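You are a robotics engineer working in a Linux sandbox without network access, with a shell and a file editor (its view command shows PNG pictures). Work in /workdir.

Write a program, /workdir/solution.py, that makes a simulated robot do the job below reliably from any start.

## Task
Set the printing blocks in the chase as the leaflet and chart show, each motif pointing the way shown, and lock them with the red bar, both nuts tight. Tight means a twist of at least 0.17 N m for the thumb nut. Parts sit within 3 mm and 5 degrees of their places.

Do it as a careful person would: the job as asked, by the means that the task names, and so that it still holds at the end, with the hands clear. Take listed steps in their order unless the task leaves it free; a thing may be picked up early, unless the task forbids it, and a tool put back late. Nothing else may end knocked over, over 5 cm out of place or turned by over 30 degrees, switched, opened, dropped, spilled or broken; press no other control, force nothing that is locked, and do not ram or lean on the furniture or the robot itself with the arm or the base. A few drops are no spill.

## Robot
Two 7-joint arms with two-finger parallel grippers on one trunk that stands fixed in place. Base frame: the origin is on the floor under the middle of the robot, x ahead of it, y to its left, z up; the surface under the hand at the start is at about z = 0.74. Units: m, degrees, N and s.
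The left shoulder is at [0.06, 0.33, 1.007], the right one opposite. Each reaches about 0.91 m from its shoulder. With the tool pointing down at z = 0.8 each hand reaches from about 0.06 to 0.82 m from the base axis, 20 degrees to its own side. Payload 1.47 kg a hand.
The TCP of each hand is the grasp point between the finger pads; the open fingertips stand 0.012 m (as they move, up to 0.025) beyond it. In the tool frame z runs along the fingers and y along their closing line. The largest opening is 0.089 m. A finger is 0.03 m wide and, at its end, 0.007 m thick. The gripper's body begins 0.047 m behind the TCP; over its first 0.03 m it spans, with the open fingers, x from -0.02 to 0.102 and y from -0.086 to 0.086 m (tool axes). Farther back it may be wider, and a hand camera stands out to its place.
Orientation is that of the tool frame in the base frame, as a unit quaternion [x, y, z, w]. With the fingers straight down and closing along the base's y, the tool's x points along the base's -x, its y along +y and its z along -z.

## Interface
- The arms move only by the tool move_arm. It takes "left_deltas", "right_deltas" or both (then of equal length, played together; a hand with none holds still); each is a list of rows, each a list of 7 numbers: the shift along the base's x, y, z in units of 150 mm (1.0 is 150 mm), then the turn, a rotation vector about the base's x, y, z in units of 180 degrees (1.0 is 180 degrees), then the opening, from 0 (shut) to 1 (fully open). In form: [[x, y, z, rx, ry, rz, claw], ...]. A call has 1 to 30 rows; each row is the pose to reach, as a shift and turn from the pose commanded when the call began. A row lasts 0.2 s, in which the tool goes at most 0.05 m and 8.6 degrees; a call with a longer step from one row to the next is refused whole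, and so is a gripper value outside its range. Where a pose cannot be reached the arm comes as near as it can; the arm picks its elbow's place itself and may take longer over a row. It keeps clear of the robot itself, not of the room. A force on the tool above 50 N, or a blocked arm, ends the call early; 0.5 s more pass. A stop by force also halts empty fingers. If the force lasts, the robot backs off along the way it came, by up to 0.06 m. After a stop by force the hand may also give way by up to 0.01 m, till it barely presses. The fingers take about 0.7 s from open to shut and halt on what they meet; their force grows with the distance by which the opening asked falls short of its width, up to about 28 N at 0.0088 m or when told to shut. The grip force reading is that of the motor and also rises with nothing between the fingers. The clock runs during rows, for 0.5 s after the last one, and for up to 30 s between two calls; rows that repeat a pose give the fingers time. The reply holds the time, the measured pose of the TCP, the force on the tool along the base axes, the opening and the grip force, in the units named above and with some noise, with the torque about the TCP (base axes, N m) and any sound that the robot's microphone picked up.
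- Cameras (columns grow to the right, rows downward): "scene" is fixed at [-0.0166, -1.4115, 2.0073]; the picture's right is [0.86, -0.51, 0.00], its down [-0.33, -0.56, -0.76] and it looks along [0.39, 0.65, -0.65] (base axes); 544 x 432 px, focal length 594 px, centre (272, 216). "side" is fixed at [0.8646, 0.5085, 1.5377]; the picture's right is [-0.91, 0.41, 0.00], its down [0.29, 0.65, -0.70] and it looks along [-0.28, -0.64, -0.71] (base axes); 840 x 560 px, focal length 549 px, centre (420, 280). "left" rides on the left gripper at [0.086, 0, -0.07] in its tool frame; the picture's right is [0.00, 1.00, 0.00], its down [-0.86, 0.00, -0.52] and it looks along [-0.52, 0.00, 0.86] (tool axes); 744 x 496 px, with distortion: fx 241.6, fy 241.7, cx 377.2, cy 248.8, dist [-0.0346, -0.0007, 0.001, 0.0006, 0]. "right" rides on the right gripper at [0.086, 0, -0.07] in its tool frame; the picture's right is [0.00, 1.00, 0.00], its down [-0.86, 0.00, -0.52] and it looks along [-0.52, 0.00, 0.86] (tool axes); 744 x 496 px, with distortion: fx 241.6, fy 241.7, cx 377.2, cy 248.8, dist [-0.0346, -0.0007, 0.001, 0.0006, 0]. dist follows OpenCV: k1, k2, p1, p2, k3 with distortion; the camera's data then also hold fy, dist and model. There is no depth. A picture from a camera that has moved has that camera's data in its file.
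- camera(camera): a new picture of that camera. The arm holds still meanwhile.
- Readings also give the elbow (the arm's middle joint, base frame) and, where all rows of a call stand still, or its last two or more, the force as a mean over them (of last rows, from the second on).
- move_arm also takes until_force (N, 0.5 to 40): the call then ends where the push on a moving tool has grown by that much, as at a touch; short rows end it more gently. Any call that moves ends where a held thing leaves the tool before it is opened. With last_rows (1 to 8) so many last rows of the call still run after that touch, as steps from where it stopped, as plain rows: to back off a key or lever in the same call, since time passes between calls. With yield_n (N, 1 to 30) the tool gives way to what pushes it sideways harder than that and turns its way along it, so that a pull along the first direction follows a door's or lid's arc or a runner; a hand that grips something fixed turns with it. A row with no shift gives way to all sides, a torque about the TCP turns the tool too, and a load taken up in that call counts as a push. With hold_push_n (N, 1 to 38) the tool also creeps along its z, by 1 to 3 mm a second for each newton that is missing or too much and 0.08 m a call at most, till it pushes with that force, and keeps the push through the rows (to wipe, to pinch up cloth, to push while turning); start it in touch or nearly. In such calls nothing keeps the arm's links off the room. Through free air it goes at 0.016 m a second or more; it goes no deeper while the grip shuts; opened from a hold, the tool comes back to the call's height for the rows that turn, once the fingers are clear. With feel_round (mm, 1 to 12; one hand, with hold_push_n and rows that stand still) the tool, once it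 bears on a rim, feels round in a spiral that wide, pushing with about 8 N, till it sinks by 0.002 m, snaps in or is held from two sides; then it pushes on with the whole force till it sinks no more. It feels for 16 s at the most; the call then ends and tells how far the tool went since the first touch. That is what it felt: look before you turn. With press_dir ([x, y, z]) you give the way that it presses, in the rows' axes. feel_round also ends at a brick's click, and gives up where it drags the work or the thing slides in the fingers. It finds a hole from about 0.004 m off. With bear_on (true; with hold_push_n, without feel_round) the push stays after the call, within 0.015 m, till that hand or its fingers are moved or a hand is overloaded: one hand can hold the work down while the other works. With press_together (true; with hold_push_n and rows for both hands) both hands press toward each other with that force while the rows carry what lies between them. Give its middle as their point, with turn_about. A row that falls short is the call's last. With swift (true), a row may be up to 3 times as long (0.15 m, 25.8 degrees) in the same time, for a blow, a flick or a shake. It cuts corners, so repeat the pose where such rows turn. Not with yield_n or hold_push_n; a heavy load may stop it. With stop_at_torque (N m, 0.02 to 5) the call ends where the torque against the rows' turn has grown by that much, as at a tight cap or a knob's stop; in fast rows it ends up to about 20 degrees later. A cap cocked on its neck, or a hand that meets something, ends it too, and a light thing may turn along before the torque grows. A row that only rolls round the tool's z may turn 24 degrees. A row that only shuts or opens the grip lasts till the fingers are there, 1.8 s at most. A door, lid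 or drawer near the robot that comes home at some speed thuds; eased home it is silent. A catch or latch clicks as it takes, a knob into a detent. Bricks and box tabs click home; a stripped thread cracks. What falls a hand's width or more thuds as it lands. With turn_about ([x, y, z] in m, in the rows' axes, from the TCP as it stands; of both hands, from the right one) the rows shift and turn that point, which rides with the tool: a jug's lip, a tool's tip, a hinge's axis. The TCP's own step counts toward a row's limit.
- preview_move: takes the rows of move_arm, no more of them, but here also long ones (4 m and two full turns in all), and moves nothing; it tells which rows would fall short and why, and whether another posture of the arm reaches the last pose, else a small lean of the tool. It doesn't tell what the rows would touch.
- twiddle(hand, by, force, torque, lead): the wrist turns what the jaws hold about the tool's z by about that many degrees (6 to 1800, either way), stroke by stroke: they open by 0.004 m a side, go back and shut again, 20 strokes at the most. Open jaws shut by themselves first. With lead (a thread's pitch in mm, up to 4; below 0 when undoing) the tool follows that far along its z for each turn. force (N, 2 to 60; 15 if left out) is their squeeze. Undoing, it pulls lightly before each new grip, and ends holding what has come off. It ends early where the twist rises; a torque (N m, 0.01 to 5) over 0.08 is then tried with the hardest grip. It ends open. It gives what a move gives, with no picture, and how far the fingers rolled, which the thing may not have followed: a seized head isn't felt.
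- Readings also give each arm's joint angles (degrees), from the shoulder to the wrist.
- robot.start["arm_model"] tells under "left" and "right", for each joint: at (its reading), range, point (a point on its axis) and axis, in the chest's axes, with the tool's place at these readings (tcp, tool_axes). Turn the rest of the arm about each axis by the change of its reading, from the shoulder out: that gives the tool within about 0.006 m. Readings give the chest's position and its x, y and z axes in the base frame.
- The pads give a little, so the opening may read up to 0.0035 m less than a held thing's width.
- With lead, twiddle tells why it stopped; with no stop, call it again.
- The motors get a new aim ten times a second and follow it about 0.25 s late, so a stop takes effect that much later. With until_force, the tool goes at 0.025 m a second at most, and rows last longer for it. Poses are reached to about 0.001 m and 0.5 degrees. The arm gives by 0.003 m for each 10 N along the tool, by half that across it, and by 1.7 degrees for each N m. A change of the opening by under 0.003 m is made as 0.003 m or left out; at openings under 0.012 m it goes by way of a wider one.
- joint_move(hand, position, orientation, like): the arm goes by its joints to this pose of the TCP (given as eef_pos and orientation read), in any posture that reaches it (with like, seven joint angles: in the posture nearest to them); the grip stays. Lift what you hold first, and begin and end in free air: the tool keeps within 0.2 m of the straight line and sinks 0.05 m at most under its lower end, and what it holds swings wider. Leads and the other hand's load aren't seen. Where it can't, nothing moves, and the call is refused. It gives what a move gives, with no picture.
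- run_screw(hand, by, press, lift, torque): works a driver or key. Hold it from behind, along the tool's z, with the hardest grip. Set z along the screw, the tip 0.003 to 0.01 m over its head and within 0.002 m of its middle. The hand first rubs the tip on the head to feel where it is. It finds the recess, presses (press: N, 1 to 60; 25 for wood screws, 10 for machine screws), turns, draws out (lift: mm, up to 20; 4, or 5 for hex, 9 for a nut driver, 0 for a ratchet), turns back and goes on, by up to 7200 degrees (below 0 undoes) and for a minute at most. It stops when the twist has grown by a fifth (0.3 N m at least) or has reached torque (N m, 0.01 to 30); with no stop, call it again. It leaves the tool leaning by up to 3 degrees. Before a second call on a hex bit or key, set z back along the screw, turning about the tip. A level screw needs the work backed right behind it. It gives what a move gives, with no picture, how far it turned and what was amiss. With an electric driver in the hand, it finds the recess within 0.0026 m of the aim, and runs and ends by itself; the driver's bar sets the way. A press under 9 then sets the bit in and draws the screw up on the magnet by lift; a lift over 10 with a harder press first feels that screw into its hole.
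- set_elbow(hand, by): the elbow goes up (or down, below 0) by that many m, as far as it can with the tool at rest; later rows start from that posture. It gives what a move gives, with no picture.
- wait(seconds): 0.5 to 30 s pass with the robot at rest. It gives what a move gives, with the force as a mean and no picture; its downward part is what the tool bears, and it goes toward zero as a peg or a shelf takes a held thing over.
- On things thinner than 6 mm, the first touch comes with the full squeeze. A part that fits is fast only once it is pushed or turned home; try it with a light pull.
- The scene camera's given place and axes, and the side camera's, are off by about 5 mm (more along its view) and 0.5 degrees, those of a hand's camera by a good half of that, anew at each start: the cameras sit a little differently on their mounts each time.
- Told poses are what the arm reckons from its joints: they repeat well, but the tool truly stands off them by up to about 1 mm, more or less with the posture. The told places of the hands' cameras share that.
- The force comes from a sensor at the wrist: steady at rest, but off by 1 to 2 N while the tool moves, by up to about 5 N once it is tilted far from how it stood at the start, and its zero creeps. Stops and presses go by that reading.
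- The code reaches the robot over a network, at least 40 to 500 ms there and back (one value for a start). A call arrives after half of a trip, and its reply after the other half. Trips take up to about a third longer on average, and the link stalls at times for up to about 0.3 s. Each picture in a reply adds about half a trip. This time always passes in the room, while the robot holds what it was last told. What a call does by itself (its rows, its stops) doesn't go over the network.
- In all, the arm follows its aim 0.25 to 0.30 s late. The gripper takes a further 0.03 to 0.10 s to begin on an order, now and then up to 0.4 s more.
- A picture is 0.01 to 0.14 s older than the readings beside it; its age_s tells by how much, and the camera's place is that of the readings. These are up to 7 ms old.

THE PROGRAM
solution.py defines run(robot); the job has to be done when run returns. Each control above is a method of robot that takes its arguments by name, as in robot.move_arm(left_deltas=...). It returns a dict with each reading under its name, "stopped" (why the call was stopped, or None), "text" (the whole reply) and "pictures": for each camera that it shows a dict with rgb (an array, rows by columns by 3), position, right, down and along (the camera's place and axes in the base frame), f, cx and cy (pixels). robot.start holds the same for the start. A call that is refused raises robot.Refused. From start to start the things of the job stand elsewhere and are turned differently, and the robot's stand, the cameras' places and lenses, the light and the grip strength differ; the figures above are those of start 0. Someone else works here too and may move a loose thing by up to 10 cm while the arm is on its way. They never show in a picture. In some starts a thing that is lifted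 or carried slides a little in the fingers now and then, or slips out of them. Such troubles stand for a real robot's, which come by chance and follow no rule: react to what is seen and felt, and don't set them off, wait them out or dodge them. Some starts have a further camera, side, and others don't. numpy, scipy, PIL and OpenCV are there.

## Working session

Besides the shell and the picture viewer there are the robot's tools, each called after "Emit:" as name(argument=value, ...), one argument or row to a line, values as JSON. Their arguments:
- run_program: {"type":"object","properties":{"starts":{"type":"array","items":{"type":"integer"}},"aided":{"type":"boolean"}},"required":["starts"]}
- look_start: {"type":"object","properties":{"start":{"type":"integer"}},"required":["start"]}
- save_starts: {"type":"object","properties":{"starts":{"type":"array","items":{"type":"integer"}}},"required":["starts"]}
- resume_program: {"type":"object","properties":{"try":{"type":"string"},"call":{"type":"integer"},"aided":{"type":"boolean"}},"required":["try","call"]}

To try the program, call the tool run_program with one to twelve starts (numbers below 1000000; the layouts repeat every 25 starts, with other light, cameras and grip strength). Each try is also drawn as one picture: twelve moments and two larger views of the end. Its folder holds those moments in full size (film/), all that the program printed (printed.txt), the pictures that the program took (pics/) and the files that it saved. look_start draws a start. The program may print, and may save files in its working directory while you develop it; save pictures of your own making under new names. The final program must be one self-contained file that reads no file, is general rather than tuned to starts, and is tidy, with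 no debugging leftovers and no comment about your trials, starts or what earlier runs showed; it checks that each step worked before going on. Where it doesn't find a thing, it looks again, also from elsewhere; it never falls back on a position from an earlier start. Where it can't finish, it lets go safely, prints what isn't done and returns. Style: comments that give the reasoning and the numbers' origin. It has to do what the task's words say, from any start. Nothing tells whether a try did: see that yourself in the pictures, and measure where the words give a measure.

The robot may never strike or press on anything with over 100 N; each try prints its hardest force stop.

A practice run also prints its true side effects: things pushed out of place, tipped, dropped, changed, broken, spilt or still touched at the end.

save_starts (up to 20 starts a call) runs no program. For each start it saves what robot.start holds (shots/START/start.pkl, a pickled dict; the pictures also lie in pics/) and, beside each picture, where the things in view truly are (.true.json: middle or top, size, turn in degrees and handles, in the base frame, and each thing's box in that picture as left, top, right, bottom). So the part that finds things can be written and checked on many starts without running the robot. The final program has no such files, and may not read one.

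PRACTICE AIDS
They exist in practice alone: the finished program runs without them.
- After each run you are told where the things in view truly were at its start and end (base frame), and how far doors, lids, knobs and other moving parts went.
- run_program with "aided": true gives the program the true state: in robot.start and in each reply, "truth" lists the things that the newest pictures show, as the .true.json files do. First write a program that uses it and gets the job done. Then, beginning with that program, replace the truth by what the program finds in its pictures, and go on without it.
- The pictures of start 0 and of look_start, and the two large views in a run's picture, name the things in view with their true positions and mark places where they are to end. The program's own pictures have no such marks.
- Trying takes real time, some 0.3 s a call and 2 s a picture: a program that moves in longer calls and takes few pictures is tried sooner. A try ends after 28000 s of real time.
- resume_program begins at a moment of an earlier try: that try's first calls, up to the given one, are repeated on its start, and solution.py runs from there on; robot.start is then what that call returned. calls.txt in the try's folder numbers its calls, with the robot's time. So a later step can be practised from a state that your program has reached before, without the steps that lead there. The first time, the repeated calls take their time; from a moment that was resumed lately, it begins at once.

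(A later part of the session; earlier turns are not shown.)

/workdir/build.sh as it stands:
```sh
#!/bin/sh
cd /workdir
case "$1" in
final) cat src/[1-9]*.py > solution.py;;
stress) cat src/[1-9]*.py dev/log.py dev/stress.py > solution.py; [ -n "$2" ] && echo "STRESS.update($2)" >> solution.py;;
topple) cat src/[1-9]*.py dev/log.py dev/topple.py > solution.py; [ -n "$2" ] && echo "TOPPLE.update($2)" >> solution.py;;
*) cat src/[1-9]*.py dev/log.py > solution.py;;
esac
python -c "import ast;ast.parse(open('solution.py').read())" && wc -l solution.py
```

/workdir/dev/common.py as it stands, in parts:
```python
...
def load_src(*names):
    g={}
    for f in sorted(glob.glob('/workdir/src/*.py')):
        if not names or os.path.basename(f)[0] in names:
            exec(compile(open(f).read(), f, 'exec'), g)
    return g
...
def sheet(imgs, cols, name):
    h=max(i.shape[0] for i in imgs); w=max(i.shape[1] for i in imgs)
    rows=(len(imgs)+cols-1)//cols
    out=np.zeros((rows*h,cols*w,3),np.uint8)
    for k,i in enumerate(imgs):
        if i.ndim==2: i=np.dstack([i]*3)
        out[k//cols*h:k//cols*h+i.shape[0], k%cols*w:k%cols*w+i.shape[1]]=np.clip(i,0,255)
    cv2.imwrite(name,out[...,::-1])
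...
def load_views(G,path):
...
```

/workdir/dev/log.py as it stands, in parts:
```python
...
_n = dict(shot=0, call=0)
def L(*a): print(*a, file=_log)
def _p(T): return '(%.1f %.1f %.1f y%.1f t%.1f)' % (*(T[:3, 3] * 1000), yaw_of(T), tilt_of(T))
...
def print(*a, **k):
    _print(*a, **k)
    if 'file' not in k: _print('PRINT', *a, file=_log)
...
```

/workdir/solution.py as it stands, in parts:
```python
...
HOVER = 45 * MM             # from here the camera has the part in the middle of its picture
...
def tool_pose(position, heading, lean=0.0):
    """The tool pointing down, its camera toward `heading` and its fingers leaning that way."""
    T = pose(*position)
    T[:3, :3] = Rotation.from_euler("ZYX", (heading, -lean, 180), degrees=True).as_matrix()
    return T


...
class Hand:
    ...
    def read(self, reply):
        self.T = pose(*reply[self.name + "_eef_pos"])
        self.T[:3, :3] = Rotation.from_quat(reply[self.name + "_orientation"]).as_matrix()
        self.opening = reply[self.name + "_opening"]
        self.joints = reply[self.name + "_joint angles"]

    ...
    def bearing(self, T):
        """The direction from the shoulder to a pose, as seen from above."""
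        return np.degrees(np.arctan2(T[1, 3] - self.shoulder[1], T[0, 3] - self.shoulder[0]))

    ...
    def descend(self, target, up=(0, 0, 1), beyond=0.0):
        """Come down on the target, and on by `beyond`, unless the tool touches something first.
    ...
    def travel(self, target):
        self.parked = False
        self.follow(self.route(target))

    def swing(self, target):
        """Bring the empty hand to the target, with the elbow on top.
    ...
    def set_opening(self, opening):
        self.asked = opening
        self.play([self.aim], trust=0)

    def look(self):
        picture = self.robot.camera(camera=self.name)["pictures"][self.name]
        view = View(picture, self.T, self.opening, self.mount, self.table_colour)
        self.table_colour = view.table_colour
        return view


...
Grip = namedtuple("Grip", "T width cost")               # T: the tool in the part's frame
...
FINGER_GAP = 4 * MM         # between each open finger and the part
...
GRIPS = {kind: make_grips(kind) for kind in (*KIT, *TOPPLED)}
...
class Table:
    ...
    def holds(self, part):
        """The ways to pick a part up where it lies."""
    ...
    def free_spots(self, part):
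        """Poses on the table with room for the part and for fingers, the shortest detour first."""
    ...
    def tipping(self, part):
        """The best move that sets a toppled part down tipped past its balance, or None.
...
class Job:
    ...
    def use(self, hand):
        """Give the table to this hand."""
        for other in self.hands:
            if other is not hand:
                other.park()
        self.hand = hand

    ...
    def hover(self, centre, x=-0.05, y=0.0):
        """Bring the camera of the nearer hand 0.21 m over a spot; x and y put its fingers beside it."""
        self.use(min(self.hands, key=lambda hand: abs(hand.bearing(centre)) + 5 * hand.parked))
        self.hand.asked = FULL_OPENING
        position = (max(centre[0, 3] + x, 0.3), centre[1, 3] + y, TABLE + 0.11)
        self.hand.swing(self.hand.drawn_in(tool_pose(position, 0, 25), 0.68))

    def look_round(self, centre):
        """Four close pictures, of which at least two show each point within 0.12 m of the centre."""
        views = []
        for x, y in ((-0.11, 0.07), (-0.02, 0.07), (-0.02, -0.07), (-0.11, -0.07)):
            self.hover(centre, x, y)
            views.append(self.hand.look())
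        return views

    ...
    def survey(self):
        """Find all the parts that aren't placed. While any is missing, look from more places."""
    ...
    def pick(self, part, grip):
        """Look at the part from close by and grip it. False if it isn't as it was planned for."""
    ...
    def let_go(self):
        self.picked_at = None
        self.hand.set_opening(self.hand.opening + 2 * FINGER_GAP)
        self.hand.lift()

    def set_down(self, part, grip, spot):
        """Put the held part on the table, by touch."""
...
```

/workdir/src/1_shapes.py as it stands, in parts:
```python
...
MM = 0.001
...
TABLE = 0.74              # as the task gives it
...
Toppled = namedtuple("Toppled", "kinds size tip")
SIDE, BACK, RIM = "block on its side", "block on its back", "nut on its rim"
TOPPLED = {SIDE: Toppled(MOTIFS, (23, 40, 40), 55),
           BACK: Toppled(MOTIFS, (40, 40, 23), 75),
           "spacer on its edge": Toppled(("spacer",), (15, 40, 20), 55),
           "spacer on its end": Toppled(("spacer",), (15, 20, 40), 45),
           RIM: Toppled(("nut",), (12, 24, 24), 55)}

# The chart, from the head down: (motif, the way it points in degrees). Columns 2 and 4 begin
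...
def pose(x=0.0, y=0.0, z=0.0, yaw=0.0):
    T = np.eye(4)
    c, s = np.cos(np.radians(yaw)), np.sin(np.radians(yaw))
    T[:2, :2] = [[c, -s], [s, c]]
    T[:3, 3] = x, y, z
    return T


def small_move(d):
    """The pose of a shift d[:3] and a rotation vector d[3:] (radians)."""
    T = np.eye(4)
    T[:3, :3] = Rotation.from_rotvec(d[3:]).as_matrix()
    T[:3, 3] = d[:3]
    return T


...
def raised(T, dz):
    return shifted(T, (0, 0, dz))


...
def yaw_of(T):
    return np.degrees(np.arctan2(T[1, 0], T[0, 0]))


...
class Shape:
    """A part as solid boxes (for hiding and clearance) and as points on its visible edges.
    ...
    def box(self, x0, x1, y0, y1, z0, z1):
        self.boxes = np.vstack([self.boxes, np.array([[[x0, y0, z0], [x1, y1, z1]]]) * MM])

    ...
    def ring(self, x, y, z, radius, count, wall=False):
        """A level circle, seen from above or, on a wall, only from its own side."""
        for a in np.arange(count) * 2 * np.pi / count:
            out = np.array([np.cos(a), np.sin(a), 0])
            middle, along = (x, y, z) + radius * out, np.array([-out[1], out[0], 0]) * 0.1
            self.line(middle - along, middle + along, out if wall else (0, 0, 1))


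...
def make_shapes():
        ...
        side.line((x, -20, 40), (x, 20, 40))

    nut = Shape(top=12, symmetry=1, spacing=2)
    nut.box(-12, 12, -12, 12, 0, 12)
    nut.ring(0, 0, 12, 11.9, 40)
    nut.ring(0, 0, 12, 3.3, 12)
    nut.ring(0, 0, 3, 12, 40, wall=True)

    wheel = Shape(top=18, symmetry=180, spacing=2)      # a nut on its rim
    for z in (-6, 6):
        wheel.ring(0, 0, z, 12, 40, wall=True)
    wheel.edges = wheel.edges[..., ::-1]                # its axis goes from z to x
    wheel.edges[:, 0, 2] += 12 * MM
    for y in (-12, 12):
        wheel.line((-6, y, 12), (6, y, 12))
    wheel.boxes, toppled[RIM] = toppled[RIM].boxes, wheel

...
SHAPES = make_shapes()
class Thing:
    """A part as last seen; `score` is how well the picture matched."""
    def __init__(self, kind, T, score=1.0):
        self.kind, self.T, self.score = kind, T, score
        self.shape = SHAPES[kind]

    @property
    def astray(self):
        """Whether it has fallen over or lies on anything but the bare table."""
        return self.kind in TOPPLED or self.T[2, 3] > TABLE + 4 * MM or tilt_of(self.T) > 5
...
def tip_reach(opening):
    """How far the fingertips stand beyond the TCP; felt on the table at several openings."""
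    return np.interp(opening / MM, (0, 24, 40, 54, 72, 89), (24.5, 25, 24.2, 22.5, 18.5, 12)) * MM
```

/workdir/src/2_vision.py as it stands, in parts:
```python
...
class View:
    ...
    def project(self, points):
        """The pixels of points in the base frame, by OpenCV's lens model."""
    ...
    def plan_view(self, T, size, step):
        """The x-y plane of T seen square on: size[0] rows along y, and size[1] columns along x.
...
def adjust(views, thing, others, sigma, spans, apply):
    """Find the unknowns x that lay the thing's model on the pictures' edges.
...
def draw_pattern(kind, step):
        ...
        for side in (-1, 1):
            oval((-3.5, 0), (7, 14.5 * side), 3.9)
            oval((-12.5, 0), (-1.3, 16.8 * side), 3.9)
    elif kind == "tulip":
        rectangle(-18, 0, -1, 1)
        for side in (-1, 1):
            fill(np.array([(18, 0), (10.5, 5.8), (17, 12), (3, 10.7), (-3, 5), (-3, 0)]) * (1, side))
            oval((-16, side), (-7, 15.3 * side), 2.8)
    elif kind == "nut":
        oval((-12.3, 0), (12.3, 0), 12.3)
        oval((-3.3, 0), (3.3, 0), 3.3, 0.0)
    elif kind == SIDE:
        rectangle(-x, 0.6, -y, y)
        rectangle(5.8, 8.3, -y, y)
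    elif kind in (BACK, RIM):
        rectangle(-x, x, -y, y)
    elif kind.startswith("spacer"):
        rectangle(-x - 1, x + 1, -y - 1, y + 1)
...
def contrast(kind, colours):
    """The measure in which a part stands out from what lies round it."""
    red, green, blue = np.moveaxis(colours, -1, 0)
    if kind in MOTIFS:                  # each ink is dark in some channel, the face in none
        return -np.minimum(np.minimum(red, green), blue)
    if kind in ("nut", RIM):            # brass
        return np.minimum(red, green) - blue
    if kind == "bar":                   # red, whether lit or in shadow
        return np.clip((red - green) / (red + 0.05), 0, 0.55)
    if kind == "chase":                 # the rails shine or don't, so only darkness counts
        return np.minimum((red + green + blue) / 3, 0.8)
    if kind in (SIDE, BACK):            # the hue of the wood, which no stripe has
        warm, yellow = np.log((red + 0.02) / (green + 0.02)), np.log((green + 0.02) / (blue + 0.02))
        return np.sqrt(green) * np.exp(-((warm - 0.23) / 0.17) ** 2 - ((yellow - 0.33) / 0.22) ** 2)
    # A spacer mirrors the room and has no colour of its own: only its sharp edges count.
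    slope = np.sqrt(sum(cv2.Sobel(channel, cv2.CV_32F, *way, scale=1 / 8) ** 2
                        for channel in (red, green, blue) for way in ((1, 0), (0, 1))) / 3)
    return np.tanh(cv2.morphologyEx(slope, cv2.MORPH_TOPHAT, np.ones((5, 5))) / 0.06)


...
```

View /tmp/a.png

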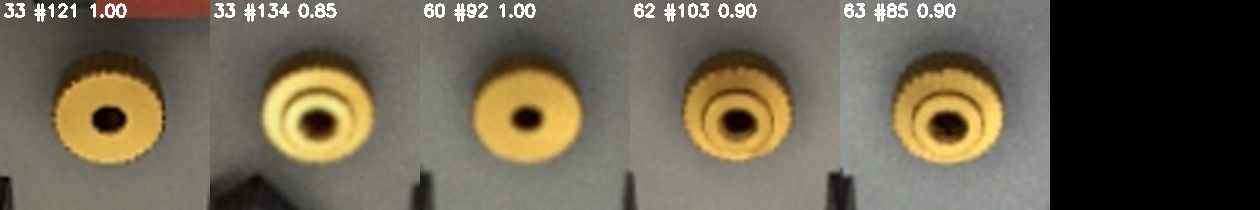

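```bash
cd /workdir && grep -n "s rim\|on its rim" runs/021_start36/log.txt runs/022_start4[135]/log.txt | cut -c1-250 | head -20; grep -n "TRUE.*thumb" runs/*/log.txt | cut -c1-200 | head -30
```

```text
runs/021_start36/log.txt:185:   = find_strays ['nut', 'nut on its rim'] bl side(428,-229,738 t0)0.52 bl back(630,125,739 t1)0.65 sp edge(553,147,739 t9)0.42 sp(560,-276,739 t0)0.45 tu(783,-299,741 t0)0.49 nu(780,-464,739 t0)0.54 fl(708,153,740 t0)0.5
runs/021_start36/log.txt:186:PRINT TOPPLED nut [('nut', np.float64(0.81)), ('nut on its rim', np.float64(0.21)), ('nut', np.float64(0.1))]
runs/021_start36/log.txt:1408:   = find_loose ['nut', 'nut on its rim'] nu(780,-464,740 t0)0.52 1.8s
runs/021_start36/log.txt:1425:   = find_strays ['nut', 'nut on its rim'] nu(780,-464,740 t0)0.52 2.1s
runs/021_start36/log.txt:1441:   = find_strays ['nut', 'nut on its rim'] nu(780,-464,740 t0)0.52 1.6s
runs/021_start36/log.txt:1482:   = find_loose ['nut', 'nut on its rim'] nu(781,-464,737 t0)0.59 4.7s
runs/021_start36/log.txt:1499:   = find_strays ['nut', 'nut on its rim'] nu(781,-464,737 t0)0.59 2.1s
runs/021_start36/log.txt:1515:   = find_strays ['nut', 'nut on its rim'] nu(781,-464,737 t0)0.59 1.7s
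runs/021_start36/log.txt:1578:   = find_loose ['nut', 'nut on its rim'] nu(465,-9,738 t0)0.52 1.8s
runs/021_start36/log.txt:1595:   = find_strays ['nut', 'nut on its rim'] nu(465,-9,738 t0)0.52 2.2s
runs/021_start36/log.txt:1611:   = find_strays ['nut', 'nut on its rim'] nu(465,-9,738 t0)0.52 1.8s
runs/021_start36/log.txt:1652:   = find_loose ['nut', 'nut on its rim'] nu(465,-9,737 t0)0.59 4.4s
runs/021_start36/log.txt:1669:   = find_strays ['nut', 'nut on its rim'] nu(465,-9,737 t0)0.59 2.2s
runs/021_start36/log.txt:1685:   = find_strays ['nut', 'nut on its rim'] nu(465,-9,737 t0)0.59 1.6s
runs/021_start36/log.txt:1801:   = find_loose ['nut', 'nut on its rim']  1.8s
runs/022_start41/log.txt:683:   = find_loose ['nut', 'nut on its rim'] nu(645,-422,739 t0)0.88 2.3s
runs/022_start43/log.txt:752:   = find_loose ['nut', 'nut on its rim']  2.1s
runs/022_start45/log.txt:35:   = find_loose ['nut', 'nut on its rim'] tu(397,-365,741 t0)0.51 nu(612,-349,739 t0)0.55 fl(761,8,740 t0)0.57 tu(623,132,740 t0)0.59 sp(465,366,738 t0)0.61 le(805,-337,740 t0)0.64 fl(423,-224,741 t0)0.65 fl(693,-316,741 t
runs/022_start45/log.txt:50:   = find_strays ['nut', 'nut on its rim'] tu(397,-365,741 t0)0.51 nu(612,-349,739 t0)0.55 fl(761,8,740 t0)0.57 tu(623,132,740 t0)0.59 sp(465,366,738 t0)0.61 le(805,-337,740 t0)0.64 fl(423,-224,741 t0)0.65 fl(693,-316,741 
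runs/022_start45/log.txt:215:   = find_loose ['nut', 'nut on its rim'] tu(397,-365,741 t0)0.48 fl(761,8,740 t0)0.55 tu(623,131,740 t0)0.55 nu(612,-349,739 t0)0.58 le(804,-337,740 t0)0.62 fl(693,-316,741 t0)0.63 fl(365,-279,740 t0)0.66 ba(768,-147,739
runs/021_start36/log.txt:376:      TRUE half[554 151 747] y176 t180 flower[ 429 -230  760] y120 t90 thumb[ 465 -300  746] y-12 t180
runs/021_start36/log.txt:388:      TRUE half[554 151 747] y176 t180 flower[ 429 -230  760] y120 t90 leaf[629 127 760] y0 t90 thumb[ 465 -300  746] y-12 t180
runs/021_start36/log.txt:493:      TRUE half[554 151 747] y176 t180 flower[ 429 -230  760] y120 t90 thumb[ 465 -300  746] y-12 t180
runs/021_start36/log.txt:713:      TRUE half[554 151 747] y176 t180 thumb[ 465 -300  746] y-12 t180
runs/021_start36/log.txt:764:      TRUE thumb[ 465 -300  746] y-12 t180
runs/021_start36/log.txt:1005:      TRUE half[690 -68 755] y180 t180 thumb[ 465 -300  746] y-12 t180
runs/021_start36/log.txt:1383:      TRUE half[690 -68 755] y180 t180 thumb[522 -15 765] y38 t180
runs/021_start36/log.txt:1538:      TRUE half[690 -68 755] y180 t180 thumb[522 -15 765] y50 t180
runs/021_start36/log.txt:1707:      TRUE half[690 -68 755] y180 t180 thumb[522 -15 765] y51 t180
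runs/021_start36/log.txt:1718:      TRUE half[690 -68 755] y180 t180 thumb[522 -15 765] y52 t180
runs/021_start36/log.txt:1763:      TRUE half[690 -68 755] y180 t180 thumb[522 -15 764] y-14 t180
```

```bash
cd /workdir && python - <<'EOF'
import re
def sub(f, a, b):
    s = open(f).read(); assert s.count(a) == 1, (f, a, s.count(a)); open(f, 'w').write(s.replace(a, b))
f = 'src/1_shapes.py'
sub(f, '''SIDE, BACK, RIM = "block on its side", "block on its back", "nut on its rim"''',
       '''SIDE, BACK, RIM, UPTURNED = "block on its side", "block on its back", "nut on its rim", "nut on its back"''')
sub(f, '''           RIM: Toppled(("nut",), (12, 24, 24), 55)}
''', '''           RIM: Toppled(("nut",), (12, 24, 24), 55),
           UPTURNED: Toppled(("nut",), (24, 24, 12), 80)}
NUTS = ("nut", RIM, UPTURNED)
''')
sub(f, '''    wheel = Shape(top=18''', '''    upturned = toppled[UPTURNED] = Shape(top=9, symmetry=1, spacing=2)      # with its collar on top
    upturned.boxes = nut.boxes
    upturned.ring(0, 0, 9, 11.9, 40)
    upturned.ring(0, 0, 12, 7.5, 24)
    upturned.ring(0, 0, 12, 4.5, 12)
    upturned.ring(0, 0, 0, 12, 40, wall=True)

    wheel = Shape(top=18''')
sub(f, '''        self.kind, self.T, self.score = kind, T, score
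        self.shape = SHAPES[kind]
''', '''        self.kind, self.T, self.score = kind, T, score

    @property
    def shape(self):
        return SHAPES[self.kind]
''')
f = 'src/2_vision.py'
sub(f, '''    elif kind == "nut":
''', '''    elif kind in ("nut", UPTURNED):
''')
sub(f, '''    if kind in ("nut", RIM):            # brass''', '''    if kind in NUTS:                    # brass''')
EOF
cat > dev/flip.py <<'EOF'

# ---- development only (aided): tip the listed nut to and fro and take close pictures
FLIP = dict(cycles=3)
def _true_nut(job):
    job.hand.look()
    return next((t for t in _n['truth'] if t['name'].startswith('thumb')), None)
def _grip(turn, lean, x, height, width=24):
    tips = np.array([x, 0, height + 15 * abs(np.sin(np.radians(lean)))])
    return Grip(pose(yaw=turn) @ tool_pose(tips * MM, 0, lean) @ pose(z=-tip_reach(width * MM)), width * MM, 0)
def _tip(job, part, kind, grip, tip):
    tb = job.table
    part.kind = kind; GRIPS[kind] = [grip]; TOPPLED[kind] = TOPPLED[kind]._replace(tip=tip)
    sym = part.shape.symmetry; part.shape.symmetry = 180
    move = tb.tipping(part); part.shape.symmetry = sym
    if not move: return L('EXP cannot tip')
    job.use(move.hand); hand = job.hand
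    hand.asked = grip.width + 2 * FINGER_GAP
    hand.swing(part.T @ pose(z=HOVER) @ grip.T)
    v = hand.look(); L('EXP close', kind, v.number, _p(part.T), 'truth', [t for t in _n['truth'] if t['name'].startswith('thumb')])
    hand.descend(part.T @ grip.T); hand.set_opening(0)
    hand.travel(raised(move.drop @ grip.T, HOVER)); v = hand.look()
    L('EXP held', v.number, _p(move.drop), [t for t in _n['truth'] if t['name'].startswith('thumb')])
    hand.descend(move.drop @ grip.T, beyond=4 * MM); job.let_go()
    return move.drop
def _flipping_do(self):
    self.survey(); tb = self.table
    rng = np.random.default_rng(int(_time.time() * 1000) % 2**31)
    part = None
    for p in [p for p in tb.loose if p.kind == 'nut']:
        move = min(tb.holds(p), key=lambda m: m.cost); self.use(move.hand); hand = self.hand
        hand.asked = move.grip.width + 2 * FINGER_GAP
        hand.swing(p.T @ pose(z=HOVER) @ move.grip.T); v = hand.look()
        L('EXP upright', v.number, _p(p.T))
        for t in _n['truth']:
            if t['name'].startswith('thumb') and np.hypot(*(p.T[:2, 3] - t['centre'][:2])) < 0.01: part, first = p, move
    # take it to a free spot within easy reach
    spot = next(s for s in tb.free_spots(Thing('nut', pose(0.5, 0.3 * np.sign(part.T[1, 3]), TABLE))) if s[0, 3] > 0.44)
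    spot = pose(*spot[:3, 3], yaw=first.hand.bearing(spot) - yaw_of(first.grip.T))
    self.use(first.hand); self.pick(part, first.grip); self.set_down(part, first.grip, spot)
    tilt, yaw = 0, 0
    for k in range(FLIP['cycles'] * 4):
        b = min((h.bearing(part.T) for h in self.hands), key=abs)
        if tilt == 90:
            part.T = pose(*part.T[:2, 3], TABLE, yaw)
            variant = [(180, 35, 9, 3, 55), (180, 45, 9, 4, 65)][rng.integers(2)]
            kind = RIM
        else:
            variant = [(180, 55, 9, 3, 80), (180, 55, 9, 3, 75), (180, 50, 9, 2, 75), (0, -5, 6, 2, 72)][rng.integers(4)] if tilt else (180, 55, 9, 4, 80)
            part.T = pose(*part.T[:2, 3], TABLE, b + variant[0]); kind = UPTURNED
        drop = _tip(self, part, kind, _grip(*variant[:4]), variant[4])
        if drop is None: break
        yaw = yaw_of(drop @ small_move((0, 0, 0, 0, np.radians(variant[4]), 0)))
        views = self.look_round(drop) if k < 4 else [self.hover(drop), self.hand.look()][1:]
        t = next(t for t in _n['truth'] if t['name'].startswith('thumb'))
        L('EXP result from', tilt, variant, '->', t['tilt'], 'at', np.round((np.array(t['centre']) - drop[:3, 3]) * 1000), 'spot yaw %.0f' % yaw, 'true yaw', t['yaw'], t['size'], t['centre'], 'views', [v.number for v in views])
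        tilt = int(round(t['tilt'] / 90) * 90); part.T = pose(*t['centre'][:2], TABLE)
        if tilt != 90:
            part.kind = 'nut'
            move = min(tb.holds(part), key=lambda m: m.cost); self.use(move.hand); hand = self.hand
            hand.asked = move.grip.width + 2 * FINGER_GAP
            hand.swing(part.T @ pose(z=HOVER) @ move.grip.T); v = hand.look()
            L('EXP usual', tilt, v.number, _p(part.T))
Job.do = _flipping_do
EOF
sed -i 's#^topple)#flip) cat src/[1-9]*.py dev/log.py dev/flip.py > solution.py;;\ntopple)#' build.sh && ./build.sh flip
```

```text
1750 solution.py
```

Emit:
run_program(
  starts=[3,8,14,21],
  aided=true,
)

```text
start 3: the program ran to its end; ended at 209 s after 133 calls; force stops 0; side effects: none; picture: runs/027_start3/film.png
truly, at the start (base frame, m): flower block middle [0.61, 0.233, 0.752], turned -151.0 degrees; leaf block middle [0.704, 0.318, 0.752], turned 21.0 degrees; tulip block middle [0.783, -0.27, 0.752], turned -169.0 degrees; half spacer middle [0.438, 0.115, 0.748], turned -23.0 degrees; tulip block middle [0.709, 0.17, 0.752], turned -82.0 degrees; flower block middle [0.392, -0.105, 0.752], turned 51.0 degrees; leaf block middle [0.79, 0.273, 0.752], turned -93.0 degrees; flower block middle [0.552, -0.448, 0.752], turned -71.0 degrees; leaf block middle [0.47, -0.075, 0.752], turned 95.0 degrees; tulip block middle [0.514, 0.17, 0.752], turned 61.0 degrees; half spacer middle [0.681, -0.173, 0.748], turned -56.0 degrees; tulip block middle [0.783, -0.174, 0.752], turned 12.0 degrees; flower block middle [0.372, -0.189, 0.752], turned 38.0 degrees; leaf block middle [0.571, 0.436, 0.752], turned 65.0 degrees; locking bar middle [0.765, -0.006, 0.751], turned -86.0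 degrees; thumb nut middle [0.478, 0.255, 0.746], turned -126.0 degrees
truly, at the end (base frame, m): flower block middle [0.642, 0.315, 0.752], turned -149.0 degrees; leaf block middle [0.704, 0.318, 0.752], turned 21.0 degrees; tulip block middle [0.783, -0.27, 0.752], turned -169.0 degrees; half spacer middle [0.438, 0.115, 0.748], turned -23.0 degrees; tulip block middle [0.709, 0.17, 0.752], turned -82.0 degrees; flower block middle [0.392, -0.105, 0.752], turned 51.0 degrees; leaf block middle [0.79, 0.273, 0.752], turned -93.0 degrees; flower block middle [0.552, -0.448, 0.752], turned -71.0 degrees; leaf block middle [0.47, -0.075, 0.752], turned 95.0 degrees; tulip block middle [0.514, 0.17, 0.752], turned 61.0 degrees; half spacer middle [0.681, -0.173, 0.748], turned -56.0 degrees; tulip block middle [0.783, -0.174, 0.752], turned 12.0 degrees; flower block middle [0.372, -0.189, 0.752], turned 38.0 degrees; leaf block middle [0.571, 0.436, 0.752], turned 65.0 degrees; locking bar middle [0.765, -0.006, 0.751], turned -86.0 degrees; thumb nut middle [0.53, 0.252, 0.753], turned -90.0 degrees

start 8: the program crashed; ended at 69 s after 40 calls; force stops 0; side effects: none; picture: runs/027_start8/film.png
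truly, at the start (base frame, m): flower block middle [0.647, 0.367, 0.752], turned 137.0 degrees; leaf block middle [0.73, 0.152, 0.752], turned -81.0 degrees; tulip block middle [0.405, -0.07, 0.752], turned -40.0 degrees; half spacer middle [0.58, 0.278, 0.748], turned 79.0 degrees; tulip block middle [0.687, 0.441, 0.752], turned -75.0 degrees; flower block middle [0.692, -0.266, 0.752], turned -35.0 degrees; leaf block middle [0.459, 0.344, 0.752], turned 19.0 degrees; flower block middle [0.819, -0.333, 0.752], turned 27.0 degrees; leaf block middle [0.37, -0.205, 0.752], turned -21.0 degrees; tulip block middle [0.456, 0.078, 0.752], turned -39.0 degrees; half spacer middle [0.532, -0.301, 0.748], turned -25.0 degrees; tulip block middle [0.602, -0.406, 0.752], turned 0.0 degrees; flower block middle [0.513, -0.176, 0.752], turned -28.0 degrees; leaf block middle [0.774, 0.223, 0.752], turned 44.0 degrees; locking bar middle [0.771, -0.003, 0.751], turned -93.0 degrees; thumb nut middle [0.514, 0.151, 0.746], turned -121.0 degrees
truly, at the end (base frame, m): 
Traceback (most recent call last):
  File "solution.py", line 1685, in run
    try: _run(_Spy(robot))
         ~~~~^^^^^^^^^^^^^
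  File "solution.py", line 1591, in run
    Job(robot).do()
    ~~~~~~~~~~~~~^^
  File "solution.py", line 1726, in _flipping_do
    self.use(first.hand); self.pick(part, first.grip); self.set_down(part, first.grip, spot)
                                                       ~~~~~~~~~~~~~^^^^^^^^^^^^^^^^^^^^^^^^
  File "solution.py", line 1666, in g
    r = f(self, *a, **k)
  File "solution.py", line 1409, in set_down
    view, held = self.bring(part, grip, spot)
                 ~~~~~~~~~~^^^^^^^^^^^^^^^^^^
  File "solution.py", line 1397, in bring
    hand.travel(raised(drop @ grip.T, HOVER))
    ~~~~~~~~~~~^^^^^^^^^^^^^^^^^^^^^^^^^^^^^^
  File "solution.py", line 862, in travel
    self.follow(self.route(target))
    ~~~~~~~~~~~^^^^^^^^^^^^^^^^^^^^
  File "solution.py", line 813, in follow
    raise Mishap(stopped)
<run_path>.Mishap: stopped in row 7 (right hand): the held thing left the tool; the commanded pose is now the measured one

start 14: the program ran to its end; ended at 124 s after 72 calls; force stops 0; side effects: none; picture: runs/027_start14/film.png
truly, at the start (base frame, m): flower block middle [0.534, 0.291, 0.752], turned 55.0 degrees; leaf block middle [0.49, 0.392, 0.752], turned -55.0 degrees; tulip block middle [0.767, -0.471, 0.752], turned 134.0 degrees; half spacer middle [0.803, 0.302, 0.748], turned -93.0 degrees; tulip block middle [0.663, 0.324, 0.752], turned 59.0 degrees; flower block middle [0.531, -0.274, 0.752], turned -63.0 degrees; leaf block middle [0.39, 0.109, 0.752], turned -152.0 degrees; flower block middle [0.773, -0.26, 0.752], turned 50.0 degrees; leaf block middle [0.691, -0.178, 0.752], turned -1.0 degrees; tulip block middle [0.463, 0.216, 0.752], turned -171.0 degrees; half spacer middle [0.654, -0.277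, 0.748], turned 22.0 degrees; tulip block middle [0.434, -0.022, 0.752], turned 102.0 degrees; flower block middle [0.678, -0.361, 0.752], turned 102.0 degrees; leaf block middle [0.654, 0.226, 0.752], turned -5.0 degrees; locking bar middle [0.792, 0.012, 0.751], turned -86.0 degrees; thumb nut middle [0.577, 0.196, 0.746], turned 146.0 degrees
truly, at the end (base frame, m): flower block middle [0.534, 0.291, 0.752], turned 55.0 degrees; leaf block middle [0.49, 0.392, 0.752], turned -55.0 degrees; tulip block middle [0.767, -0.471, 0.752], turned 134.0 degrees; half spacer middle [0.803, 0.302, 0.748], turned -93.0 degrees; tulip block middle [0.663, 0.324, 0.752], turned 59.0 degrees; flower block middle [0.531, -0.274, 0.752], turned -63.0 degrees; leaf block middle [0.39, 0.109, 0.752], turned -152.0 degrees; flower block middle [0.773, -0.26, 0.752], turned 50.0 degrees; leaf block middle [0.691, -0.178, 0.752], turned -1.0 degrees; tulip block middle [0.463, 0.216, 0.752], turned -171.0 degrees; half spacer middle [0.654, -0.277, 0.748], turned 22.0 degrees; tulip block middle [0.434, -0.022, 0.752], turned 102.0 degrees; flower block middle [0.678, -0.361, 0.752], turned 102.0 degrees; leaf block middle [0.654, 0.226, 0.752], turned -5.0 degrees; locking bar middle [0.792, 0.012, 0.751], turned -86.0 degrees; thumb nut middle [0.731, 0.28, 0.753], turned -31.0 degrees

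start 21: the program crashed; ended at 135 s after 80 calls; force stops 0; side effects: none; picture: runs/027_start21/film.png
truly, at the start (base frame, m): flower block middle [0.411, 0.172, 0.752], turned 114.0 degrees; leaf block middle [0.48, 0.323, 0.752], turned 57.0 degrees; tulip block middle [0.771, -0.348, 0.752], turned -130.0 degrees; half spacer middle [0.674, 0.068, 0.748], turned 89.0 degrees; tulip block middle [0.464, -0.031, 0.752], turned -111.0 degrees; flower block middle [0.578, -0.349, 0.752], turned -30.0 degrees; leaf block middle [0.689, 0.2, 0.752], turned -155.0 degrees; flower block middle [0.472, -0.146, 0.752], turned 111.0 degrees; leaf block middle [0.7, -0.339, 0.752], turned -89.0 degrees; tulip block middle [0.582, 0.182, 0.752], turned 24.0 degrees; half spacer middle [0.613, -0.471, 0.748], turned -179.0 degrees; tulip block middle [0.452, -0.514, 0.752], turned 125.0 degrees; flower block middle [0.763, -0.44, 0.752], turned 127.0 degrees; leaf block middle [0.426, 0.088, 0.752], turned -46.0 degrees; locking bar middle [0.779, -0.132, 0.751], turned -80.0 degrees; thumb nut middle [0.559, 0.029, 0.746], turned 154.0 degrees
truly, at the end (base frame, m): flower block middle [0.411, 0.172, 0.752], turned 114.0 degrees; leaf block middle [0.48, 0.323, 0.752], turned 57.0 degrees; tulip block middle [0.771, -0.348, 0.752], turned -130.0 degrees; half spacer middle [0.674, 0.068, 0.748], turned 89.0 degrees; tulip block middle [0.464, -0.031, 0.752], turned -111.0 degrees; flower block middle [0.578, -0.349, 0.752], turned -30.0 degrees; leaf block middle [0.689, 0.2, 0.752], turned -155.0 degrees; flower block middle [0.472, -0.146, 0.752], turned 111.0 degrees; leaf block middle [0.7, -0.339, 0.752], turned -89.0 degrees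; tulip block middle [0.582, 0.182, 0.752], turned 24.0 degrees; half spacer middle [0.613, -0.471, 0.748], turned -179.0 degrees; tulip block middle [0.452, -0.514, 0.752], turned 125.0 degrees; flower block middle [0.763, -0.44, 0.752], turned 127.0 degrees; leaf block middle [0.426, 0.088, 0.752], turned -46.0 degrees; locking bar middle [0.779, -0.132, 0.751], turned -80.0 degrees; thumb nut middle [0.518, 0.15, 0.746], turned -1.0 degrees
Traceback (most recent call last):
  File "solution.py", line 1685, in run
    try: _run(_Spy(robot))
         ~~~~^^^^^^^^^^^^^
  File "solution.py", line 1591, in run
    Job(robot).do()
    ~~~~~~~~~~~~~^^
  File "solution.py", line 1737, in _flipping_do
    drop = _tip(self, part, kind, _grip(*variant[:4]), variant[4])
  File "solution.py", line 1708, in _tip
    hand.travel(raised(move.drop @ grip.T, HOVER)); v = hand.look()
    ~~~~~~~~~~~^^^^^^^^^^^^^^^^^^^^^^^^^^^^^^^^^^^
  File "solution.py", line 862, in travel
    self.follow(self.route(target))
    ~~~~~~~~~~~^^^^^^^^^^^^^^^^^^^^
  File "solution.py", line 813, in follow
    raise Mishap(stopped)
<run_path>.Mishap: stopped in row 14 (left hand): the held thing left the tool; the commanded pose is now the measured one
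```

```bash
cd /workdir && for s in 3 14 21; do echo == $s; grep "EXP" runs/027_start$s/log.txt | sed "s/'name': 'thumb nut', //; s/'foot_top_z.*//" | cut -c1-210; done; grep -A22 "EXP close" runs/027_start14/log.txt | cut -c1-170 | head -30; tail -22 runs/027_start21/log.txt | head -9 | cut -c1-200
```

```text
== 3
EXP upright 8 (480.6 255.3 739.8 y-0.5 t0.0)
EXP upright 9 (603.0 -343.0 739.0 y-0.5 t0.0)
EXP close nut on its back 12 (550.0 300.0 740.0 y176.5 t0.0) truth [{'centre': [0.551, 0.3, 0.746], 'size': [0.025, 0.025, 0.012], 'yaw': -128.0, 'tilt': 0, 
EXP held 13 (534.1 300.0 752.4 y180.0 t80.0) [{'centre': [0.54, 0.3, 0.797], 'size': [0.025, 0.025, 0.012], 'yaw': -96.0, 'tilt': 80, 
EXP result from 0 (180, 55, 9, 4, 80) -> 90 at [ 8. -1.  1.] spot yaw 180 true yaw -90.0 [0.025, 0.025, 0.012] [0.542, 0.299, 0.753] views [14, 15, 16, 17]
EXP close nut on its rim 18 (542.0 299.0 740.0 y180.0 t0.0) truth [{'centre': [0.542, 0.299, 0.753], 'size': [0.025, 0.025, 0.012], 'yaw': -90.0, 'tilt': 90, 
EXP held 19 (504.1 250.0 747.1 y180.0 t65.0) [{'centre': [0.515, 0.25, 0.797], 'size': [0.025, 0.025, 0.012], 'yaw': -61.0, 'tilt': 155, 
EXP result from 90 (180, 45, 9, 4, 65) -> 180 at [13.  1. -1.] spot yaw 180 true yaw -57.0 [0.025, 0.025, 0.012] [0.517, 0.251, 0.746] views [20, 21, 22, 23]
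EXP usual 180 24 (517.0 251.0 740.0 y0.0 t0.0)
EXP close nut on its back 25 (517.0 251.0 740.0 y-9.8 t0.0) truth [{'centre': [0.517, 0.251, 0.746], 'size': [0.025, 0.025, 0.012], 'yaw': -57.0, 'tilt': 180, 
EXP held 26 (540.7 250.0 751.4 y0.0 t72.0) [{'centre': [0.534, 0.25, 0.798], 'size': [0.025, 0.025, 0.012], 'yaw': -74.0, 'tilt': 108, 
EXP result from 180 (0, -5, 6, 2, 72) -> 90 at [-11.   2.   2.] spot yaw 0 true yaw -90.0 [0.025, 0.025, 0.012] [0.53, 0.252, 0.753] views [27, 28, 29, 30]
EXP cannot tip
== 14
EXP upright 8 (519.7 -184.6 739.2 y-0.5 t0.0)
EXP upright 9 (579.3 196.6 739.5 y-0.5 t0.0)
EXP close nut on its back 12 (725.0 275.0 740.0 y175.3 t0.0) truth [{'centre': [0.726, 0.275, 0.746], 'size': [0.025, 0.025, 0.012], 'yaw': 162.0, 'tilt': 0, 
EXP held 13 (733.0 288.8 752.4 y60.0 t80.0) [{'centre': [0.729, 0.283, 0.797], 'size': [0.025, 0.025, 0.012], 'yaw': 6.0, 'tilt': 80, 
EXP result from 0 (180, 55, 9, 4, 80) -> 90 at [-2. -9.  1.] spot yaw 60 true yaw -31.0 [0.025, 0.025, 0.012] [0.731, 0.28, 0.753] views [14, 15, 16, 17]
EXP cannot tip
== 21
EXP upright 8 (536.1 -463.1 739.1 y-0.5 t0.0)
EXP upright 9 (560.9 31.1 739.3 y-0.5 t0.0)
EXP close nut on its back 12 (500.0 225.0 740.0 y166.6 t0.0) truth [{'centre': [0.5, 0.226, 0.746], 'size': [0.025, 0.025, 0.012], 'yaw': 167.0, 'tilt': 0, 
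EXP held 13 (484.1 225.0 752.4 y180.0 t80.0) [{'centre': [0.491, 0.225, 0.798], 'size': [0.025, 0.025, 0.012], 'yaw': -179.0, 'tilt': 80, 
EXP result from 0 (180, 55, 9, 4, 80) -> 90 at [ 9. -1.  1.] spot yaw 180 true yaw -90.0 [0.025, 0.025, 0.012] [0.493, 0.224, 0.753] views [14, 15, 16, 17]
EXP close nut on its rim 18 (493.0 224.0 740.0 y180.0 t0.0) truth [{'centre': [0.493, 0.224, 0.753], 'size': [0.025, 0.025, 0.012], 'yaw': -90.0, 'tilt': 90, 
EXP close nut on its back 12 (725.0 275.0 740.0 y175.3 t0.0) truth [{'name': 'thumb nut', 'centre': [0.726, 0.275, 0.746], 'size': [0.025, 0.025, 0.012], 'yaw': 162.0, 't
      .51 94s move l [713.5 275.6 770.1] h-4.9 o32.5 g0 F [0.5, 0.0, 0.4] tz0.000 [  5  48   0 118   0 -42   0] e1.16 uf 
   = descend -0.5 0.0s
      .52 95s move l [713.4 275.6 770.1] h-4.9 o24.4 g28 F [0.5, -0.1, 0.5] tz0.010 [  5  48   0 118   0 -41   0] e1.16  
      .53 100s move l [657.0 272.0 830.3] h-101.0 o24.4 g28 F [-0.4, 0.3, -0.6] tz-0.010 [-34  51  60  91 -58  72 -60] e1.17  
      .54 102s move l [718.8 264.6 813.5] h-119.9 o24.4 g28 F [-0.2, 0.5, -0.6] tz-0.020 [-22  56  53  82 -73  71 -72] e1.14  
      [shot 13 left call 55 ]
EXP held 13 (733.0 288.8 752.4 y60.0 t80.0) [{'name': 'thumb nut', 'centre': [0.729, 0.283, 0.797], 'size': [0.025, 0.025, 0.012], 'yaw': 6.0, 'tilt': 80, 'foot_top_z': [
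      .56 107s move l [719.5 264.4 769.3] h-120.5 o24.4 g28 F [-0.4, 0.3, 0.6] tz-0.010 [-20  60  50  82 -76  68 -70] e1.12 uf stopped in row 18 (left hand): the force on
   = descend 0.3 0.0s
      .57 108s move l [719.2 264.3 769.1] h-120.5 o32.8 g0 F [-0.2, 0.3, 0.1] tz-0.020 [-20  60  49  82 -76  68 -70] e1.12  
      .58 110s move l [719.2 263.8 814.7] h-120.4 o32.8 g0 F [-0.2, 0.3, 0.0] tz-0.030 [-21  56  51  82 -72  70 -72] e1.15  
  look_round 
      .59 111s move l [706.7 265.1 869.4] h-120.5 o88.4 g0 F [0.0, 0.4, -0.2] tz0.000 [-25  50  56  84 -68  74 -74] e1.17  
      .60 114s join l [623.0 359.5 870.4] h0.2 o88.4 g0 F [-0.1, -0.1, 0.3] tz0.020 [-54  20  49 126 -38  18  25] e1.27  
      .61 115s move l [622.9 357.8 849.3] h-0.4 o88.4 g0 F [0.0, 0.0, 0.3] tz0.010 [-49  23  44 126 -43  16  28] e1.26  
      TRUE thumb[731 280 753] y59 t90
      [shot 14 left call 62 ]
      .63 116s move l [622.6 357.6 869.5] h-0.5 o88.4 g0 F [0.0, 0.1, 0.0] tz0.000 [-53  20  49 126 -38  18  24] e1.27  
      .64 117s join l [709.5 358.4 870.0] h0.0 o88.4 g0 F [-0.1, 0.0, 0.3] tz0.000 [-40  34  41 105 -41  27  24] e1.23  
      .65 118s move l [712.1 358.6 850.2] h0.0 o88.4 g0 F [0.0, 0.0, 0.3] tz0.000 [-38  36  38 105 -43  25  26] e1.22  
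      [shot 15 left call 66 ]
      .67 120s move l [708.7 359.0 869.7] h0.1 o88.4 g0 F [0.1, -0.1, 0.3] tz0.010 [-40  34  40 106 -41  27  24] e1.23  
   = descend -0.2 0.0s
      .79 132s move l [485.0 224.1 772.2] h-0.1 o24.8 g23 F [-0.2, 0.3, 0.6] tz-0.020 [-104  -42  125  160   -7  -47   48] e1.20  
      .80 135s move l [505.0 150.1 813.8] h0.3 o0.0 g16 F [-0.2, -0.3, 0.3] tz-0.010 [-126  -35  138  103   28   73    0] e1.23  stopped in row 14 (left hand): the held thing left the tool; the comman
Traceback (most recent call last):
  File "solution.py", line 1685, in run
    try: _run(_Spy(robot))
         ~~~~^^^^^^^^^^^^^
  File "solution.py", line 1591, in run
    Job(robot).do()
```

```bash
cd /workdir && cat > dev/t33.py <<'EOF'
from common import *
G=load_src()
def crop(v,p,r=45,z=3):
    u=v.project(np.array([p]))[0]; u=np.round(u).astype(int)
    im=np.pad(v.rgb,((r,r),(r,r),(0,0)))[u[1]:u[1]+2*r,u[0]:u[0]+2*r]
    im=cv2.resize(im,None,fx=z,fy=z,interpolation=cv2.INTER_CUBIC); im=np.clip(im,0,255).astype(np.uint8)
    cv2.putText(im,str(v.number),(3,14),0,.5,(255,255,255),1); return im
V=load_views(G,'027_start3')
ims=[crop(V[12],(.551,.3,.746))]+[crop(V[k],(.542,.299,.753)) for k in (14,15,16,17,18)]+[crop(V[k],(.517,.251,.746)) for k in (20,21,22,23,24,25)]+[crop(V[k],(.53,.252,.753)) for k in (27,28,29,30)]
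V=load_views(G,'027_start14'); ims+=[crop(V[k],(.731,.28,.753)) for k in (14,15,16,17)]
sheet(ims,5,'/tmp/a.png')
EOF
cd dev && python t33.py
```

```text
(no output)
```

View /tmp/a.png

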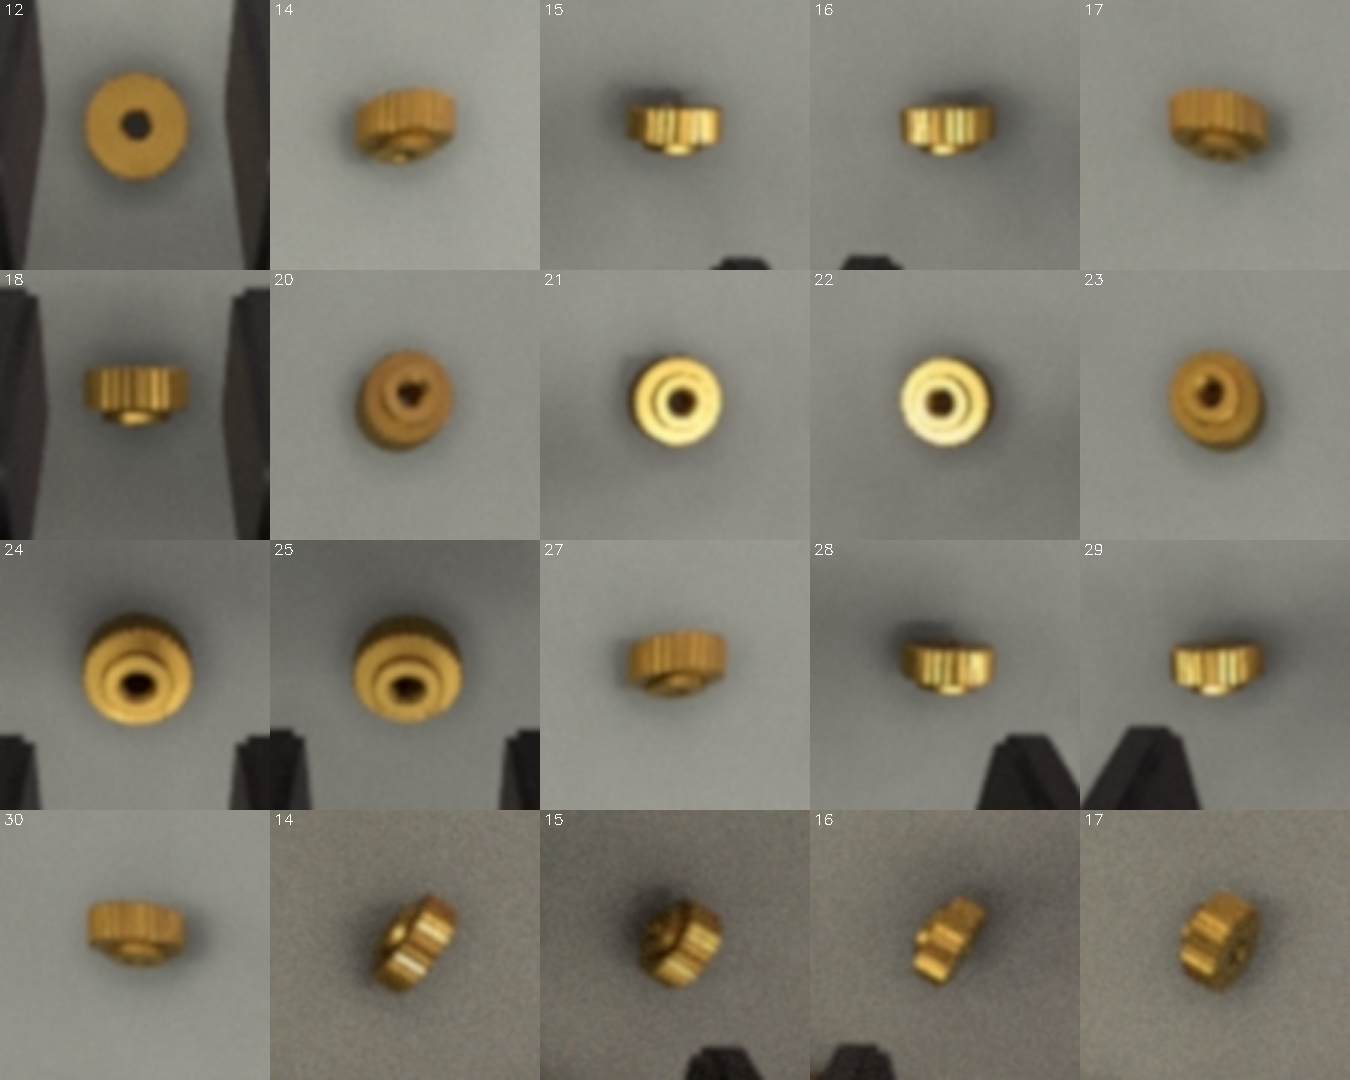

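```bash
cd /workdir && cat > dev/t34.py <<'EOF'
from common import *
from scipy import optimize
G=load_src(); globals().update({k:v for k,v in G.items() if k[0]!='_'})
V=load_views(G,'027_start3')
vs=[V[k] for k in (20,21,22,23,24,25)]
# radial profile on planes of different height, round the true centre
def ringfit(z,r,wall=False,c=(.517,.251),vs=vs):
    s=Shape(top=z,symmetry=1,spacing=2); s.ring(0,0,z,r,40,wall); s.box(-1,1,-1,1,0,1); SHAPES['x']=s
    t=Thing('x',pose(*c,TABLE)); base=s.edges.copy(); out=None
    def apply(x):
        t.T=pose(c[0]+x[0],c[1]+x[1],TABLE+x[2]) @ np.diag([1+x[3]/r/MM,1+x[3]/r/MM,1,1]); apply.x=x
    sc=adjust(vs,t,(),np.array([1,1,2,1])*MM,(3,2,1.5,1.2,1.2),apply)
    return np.round([apply.x[0]*1e3,apply.x[1]*1e3,z+apply.x[2]*1e3,r+apply.x[3]*1e3,sc],2)
for z,r,w in ((9,12,0),(12,7,0),(12,7.5,0),(12,4.5,0),(12,3.5,0),(0,12,1),(9,7,1)): print(z,r,w,ringfit(z,r,w))
ims=[]
for v in vs[1:2]+vs[4:]+[V[8],V[9],V[12]]:
  c={8:(.4806,.2553),9:(.603,-.343),12:(.551,.3)}.get(v.number,(.517,.251))
  for z in (9,12):
    col,w=v.plan_view(pose(*c,TABLE+z*MM),(200,200),0.2*MM); im=np.clip(col*v.table_colour,0,255).astype(np.uint8)
    for r in (4.5,7,12):
        for a in range(0,360,20): cv2.circle(im,(int(100+r*5*np.cos(np.radians(a))),int(100+r*5*np.sin(np.radians(a)))),1,(0,255,255),-1)
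    ims.append(im)
sheet(ims,6,'/tmp/a.png')
EOF
cd dev && python t34.py
```

```text
9 12 0 [ 1.17 -0.13  8.51 11.92  0.93]
12 7 0 [ 1.08 -0.13 11.47  7.    0.65]
12 7.5 0 [ 2.300e-01 -1.000e-02  1.271e+01  7.800e+00  6.000e-01]
12 4.5 0 [ 1.1  -0.15 12.07  3.86  0.83]
12 3.5 0 [ 1.1  -0.15 12.07  3.86  0.82]
0 12 1 [ 1.2   0.07  1.23 12.51  0.96]
9 7 1 [ 1.02 -0.09 10.71  6.82  0.93]
```

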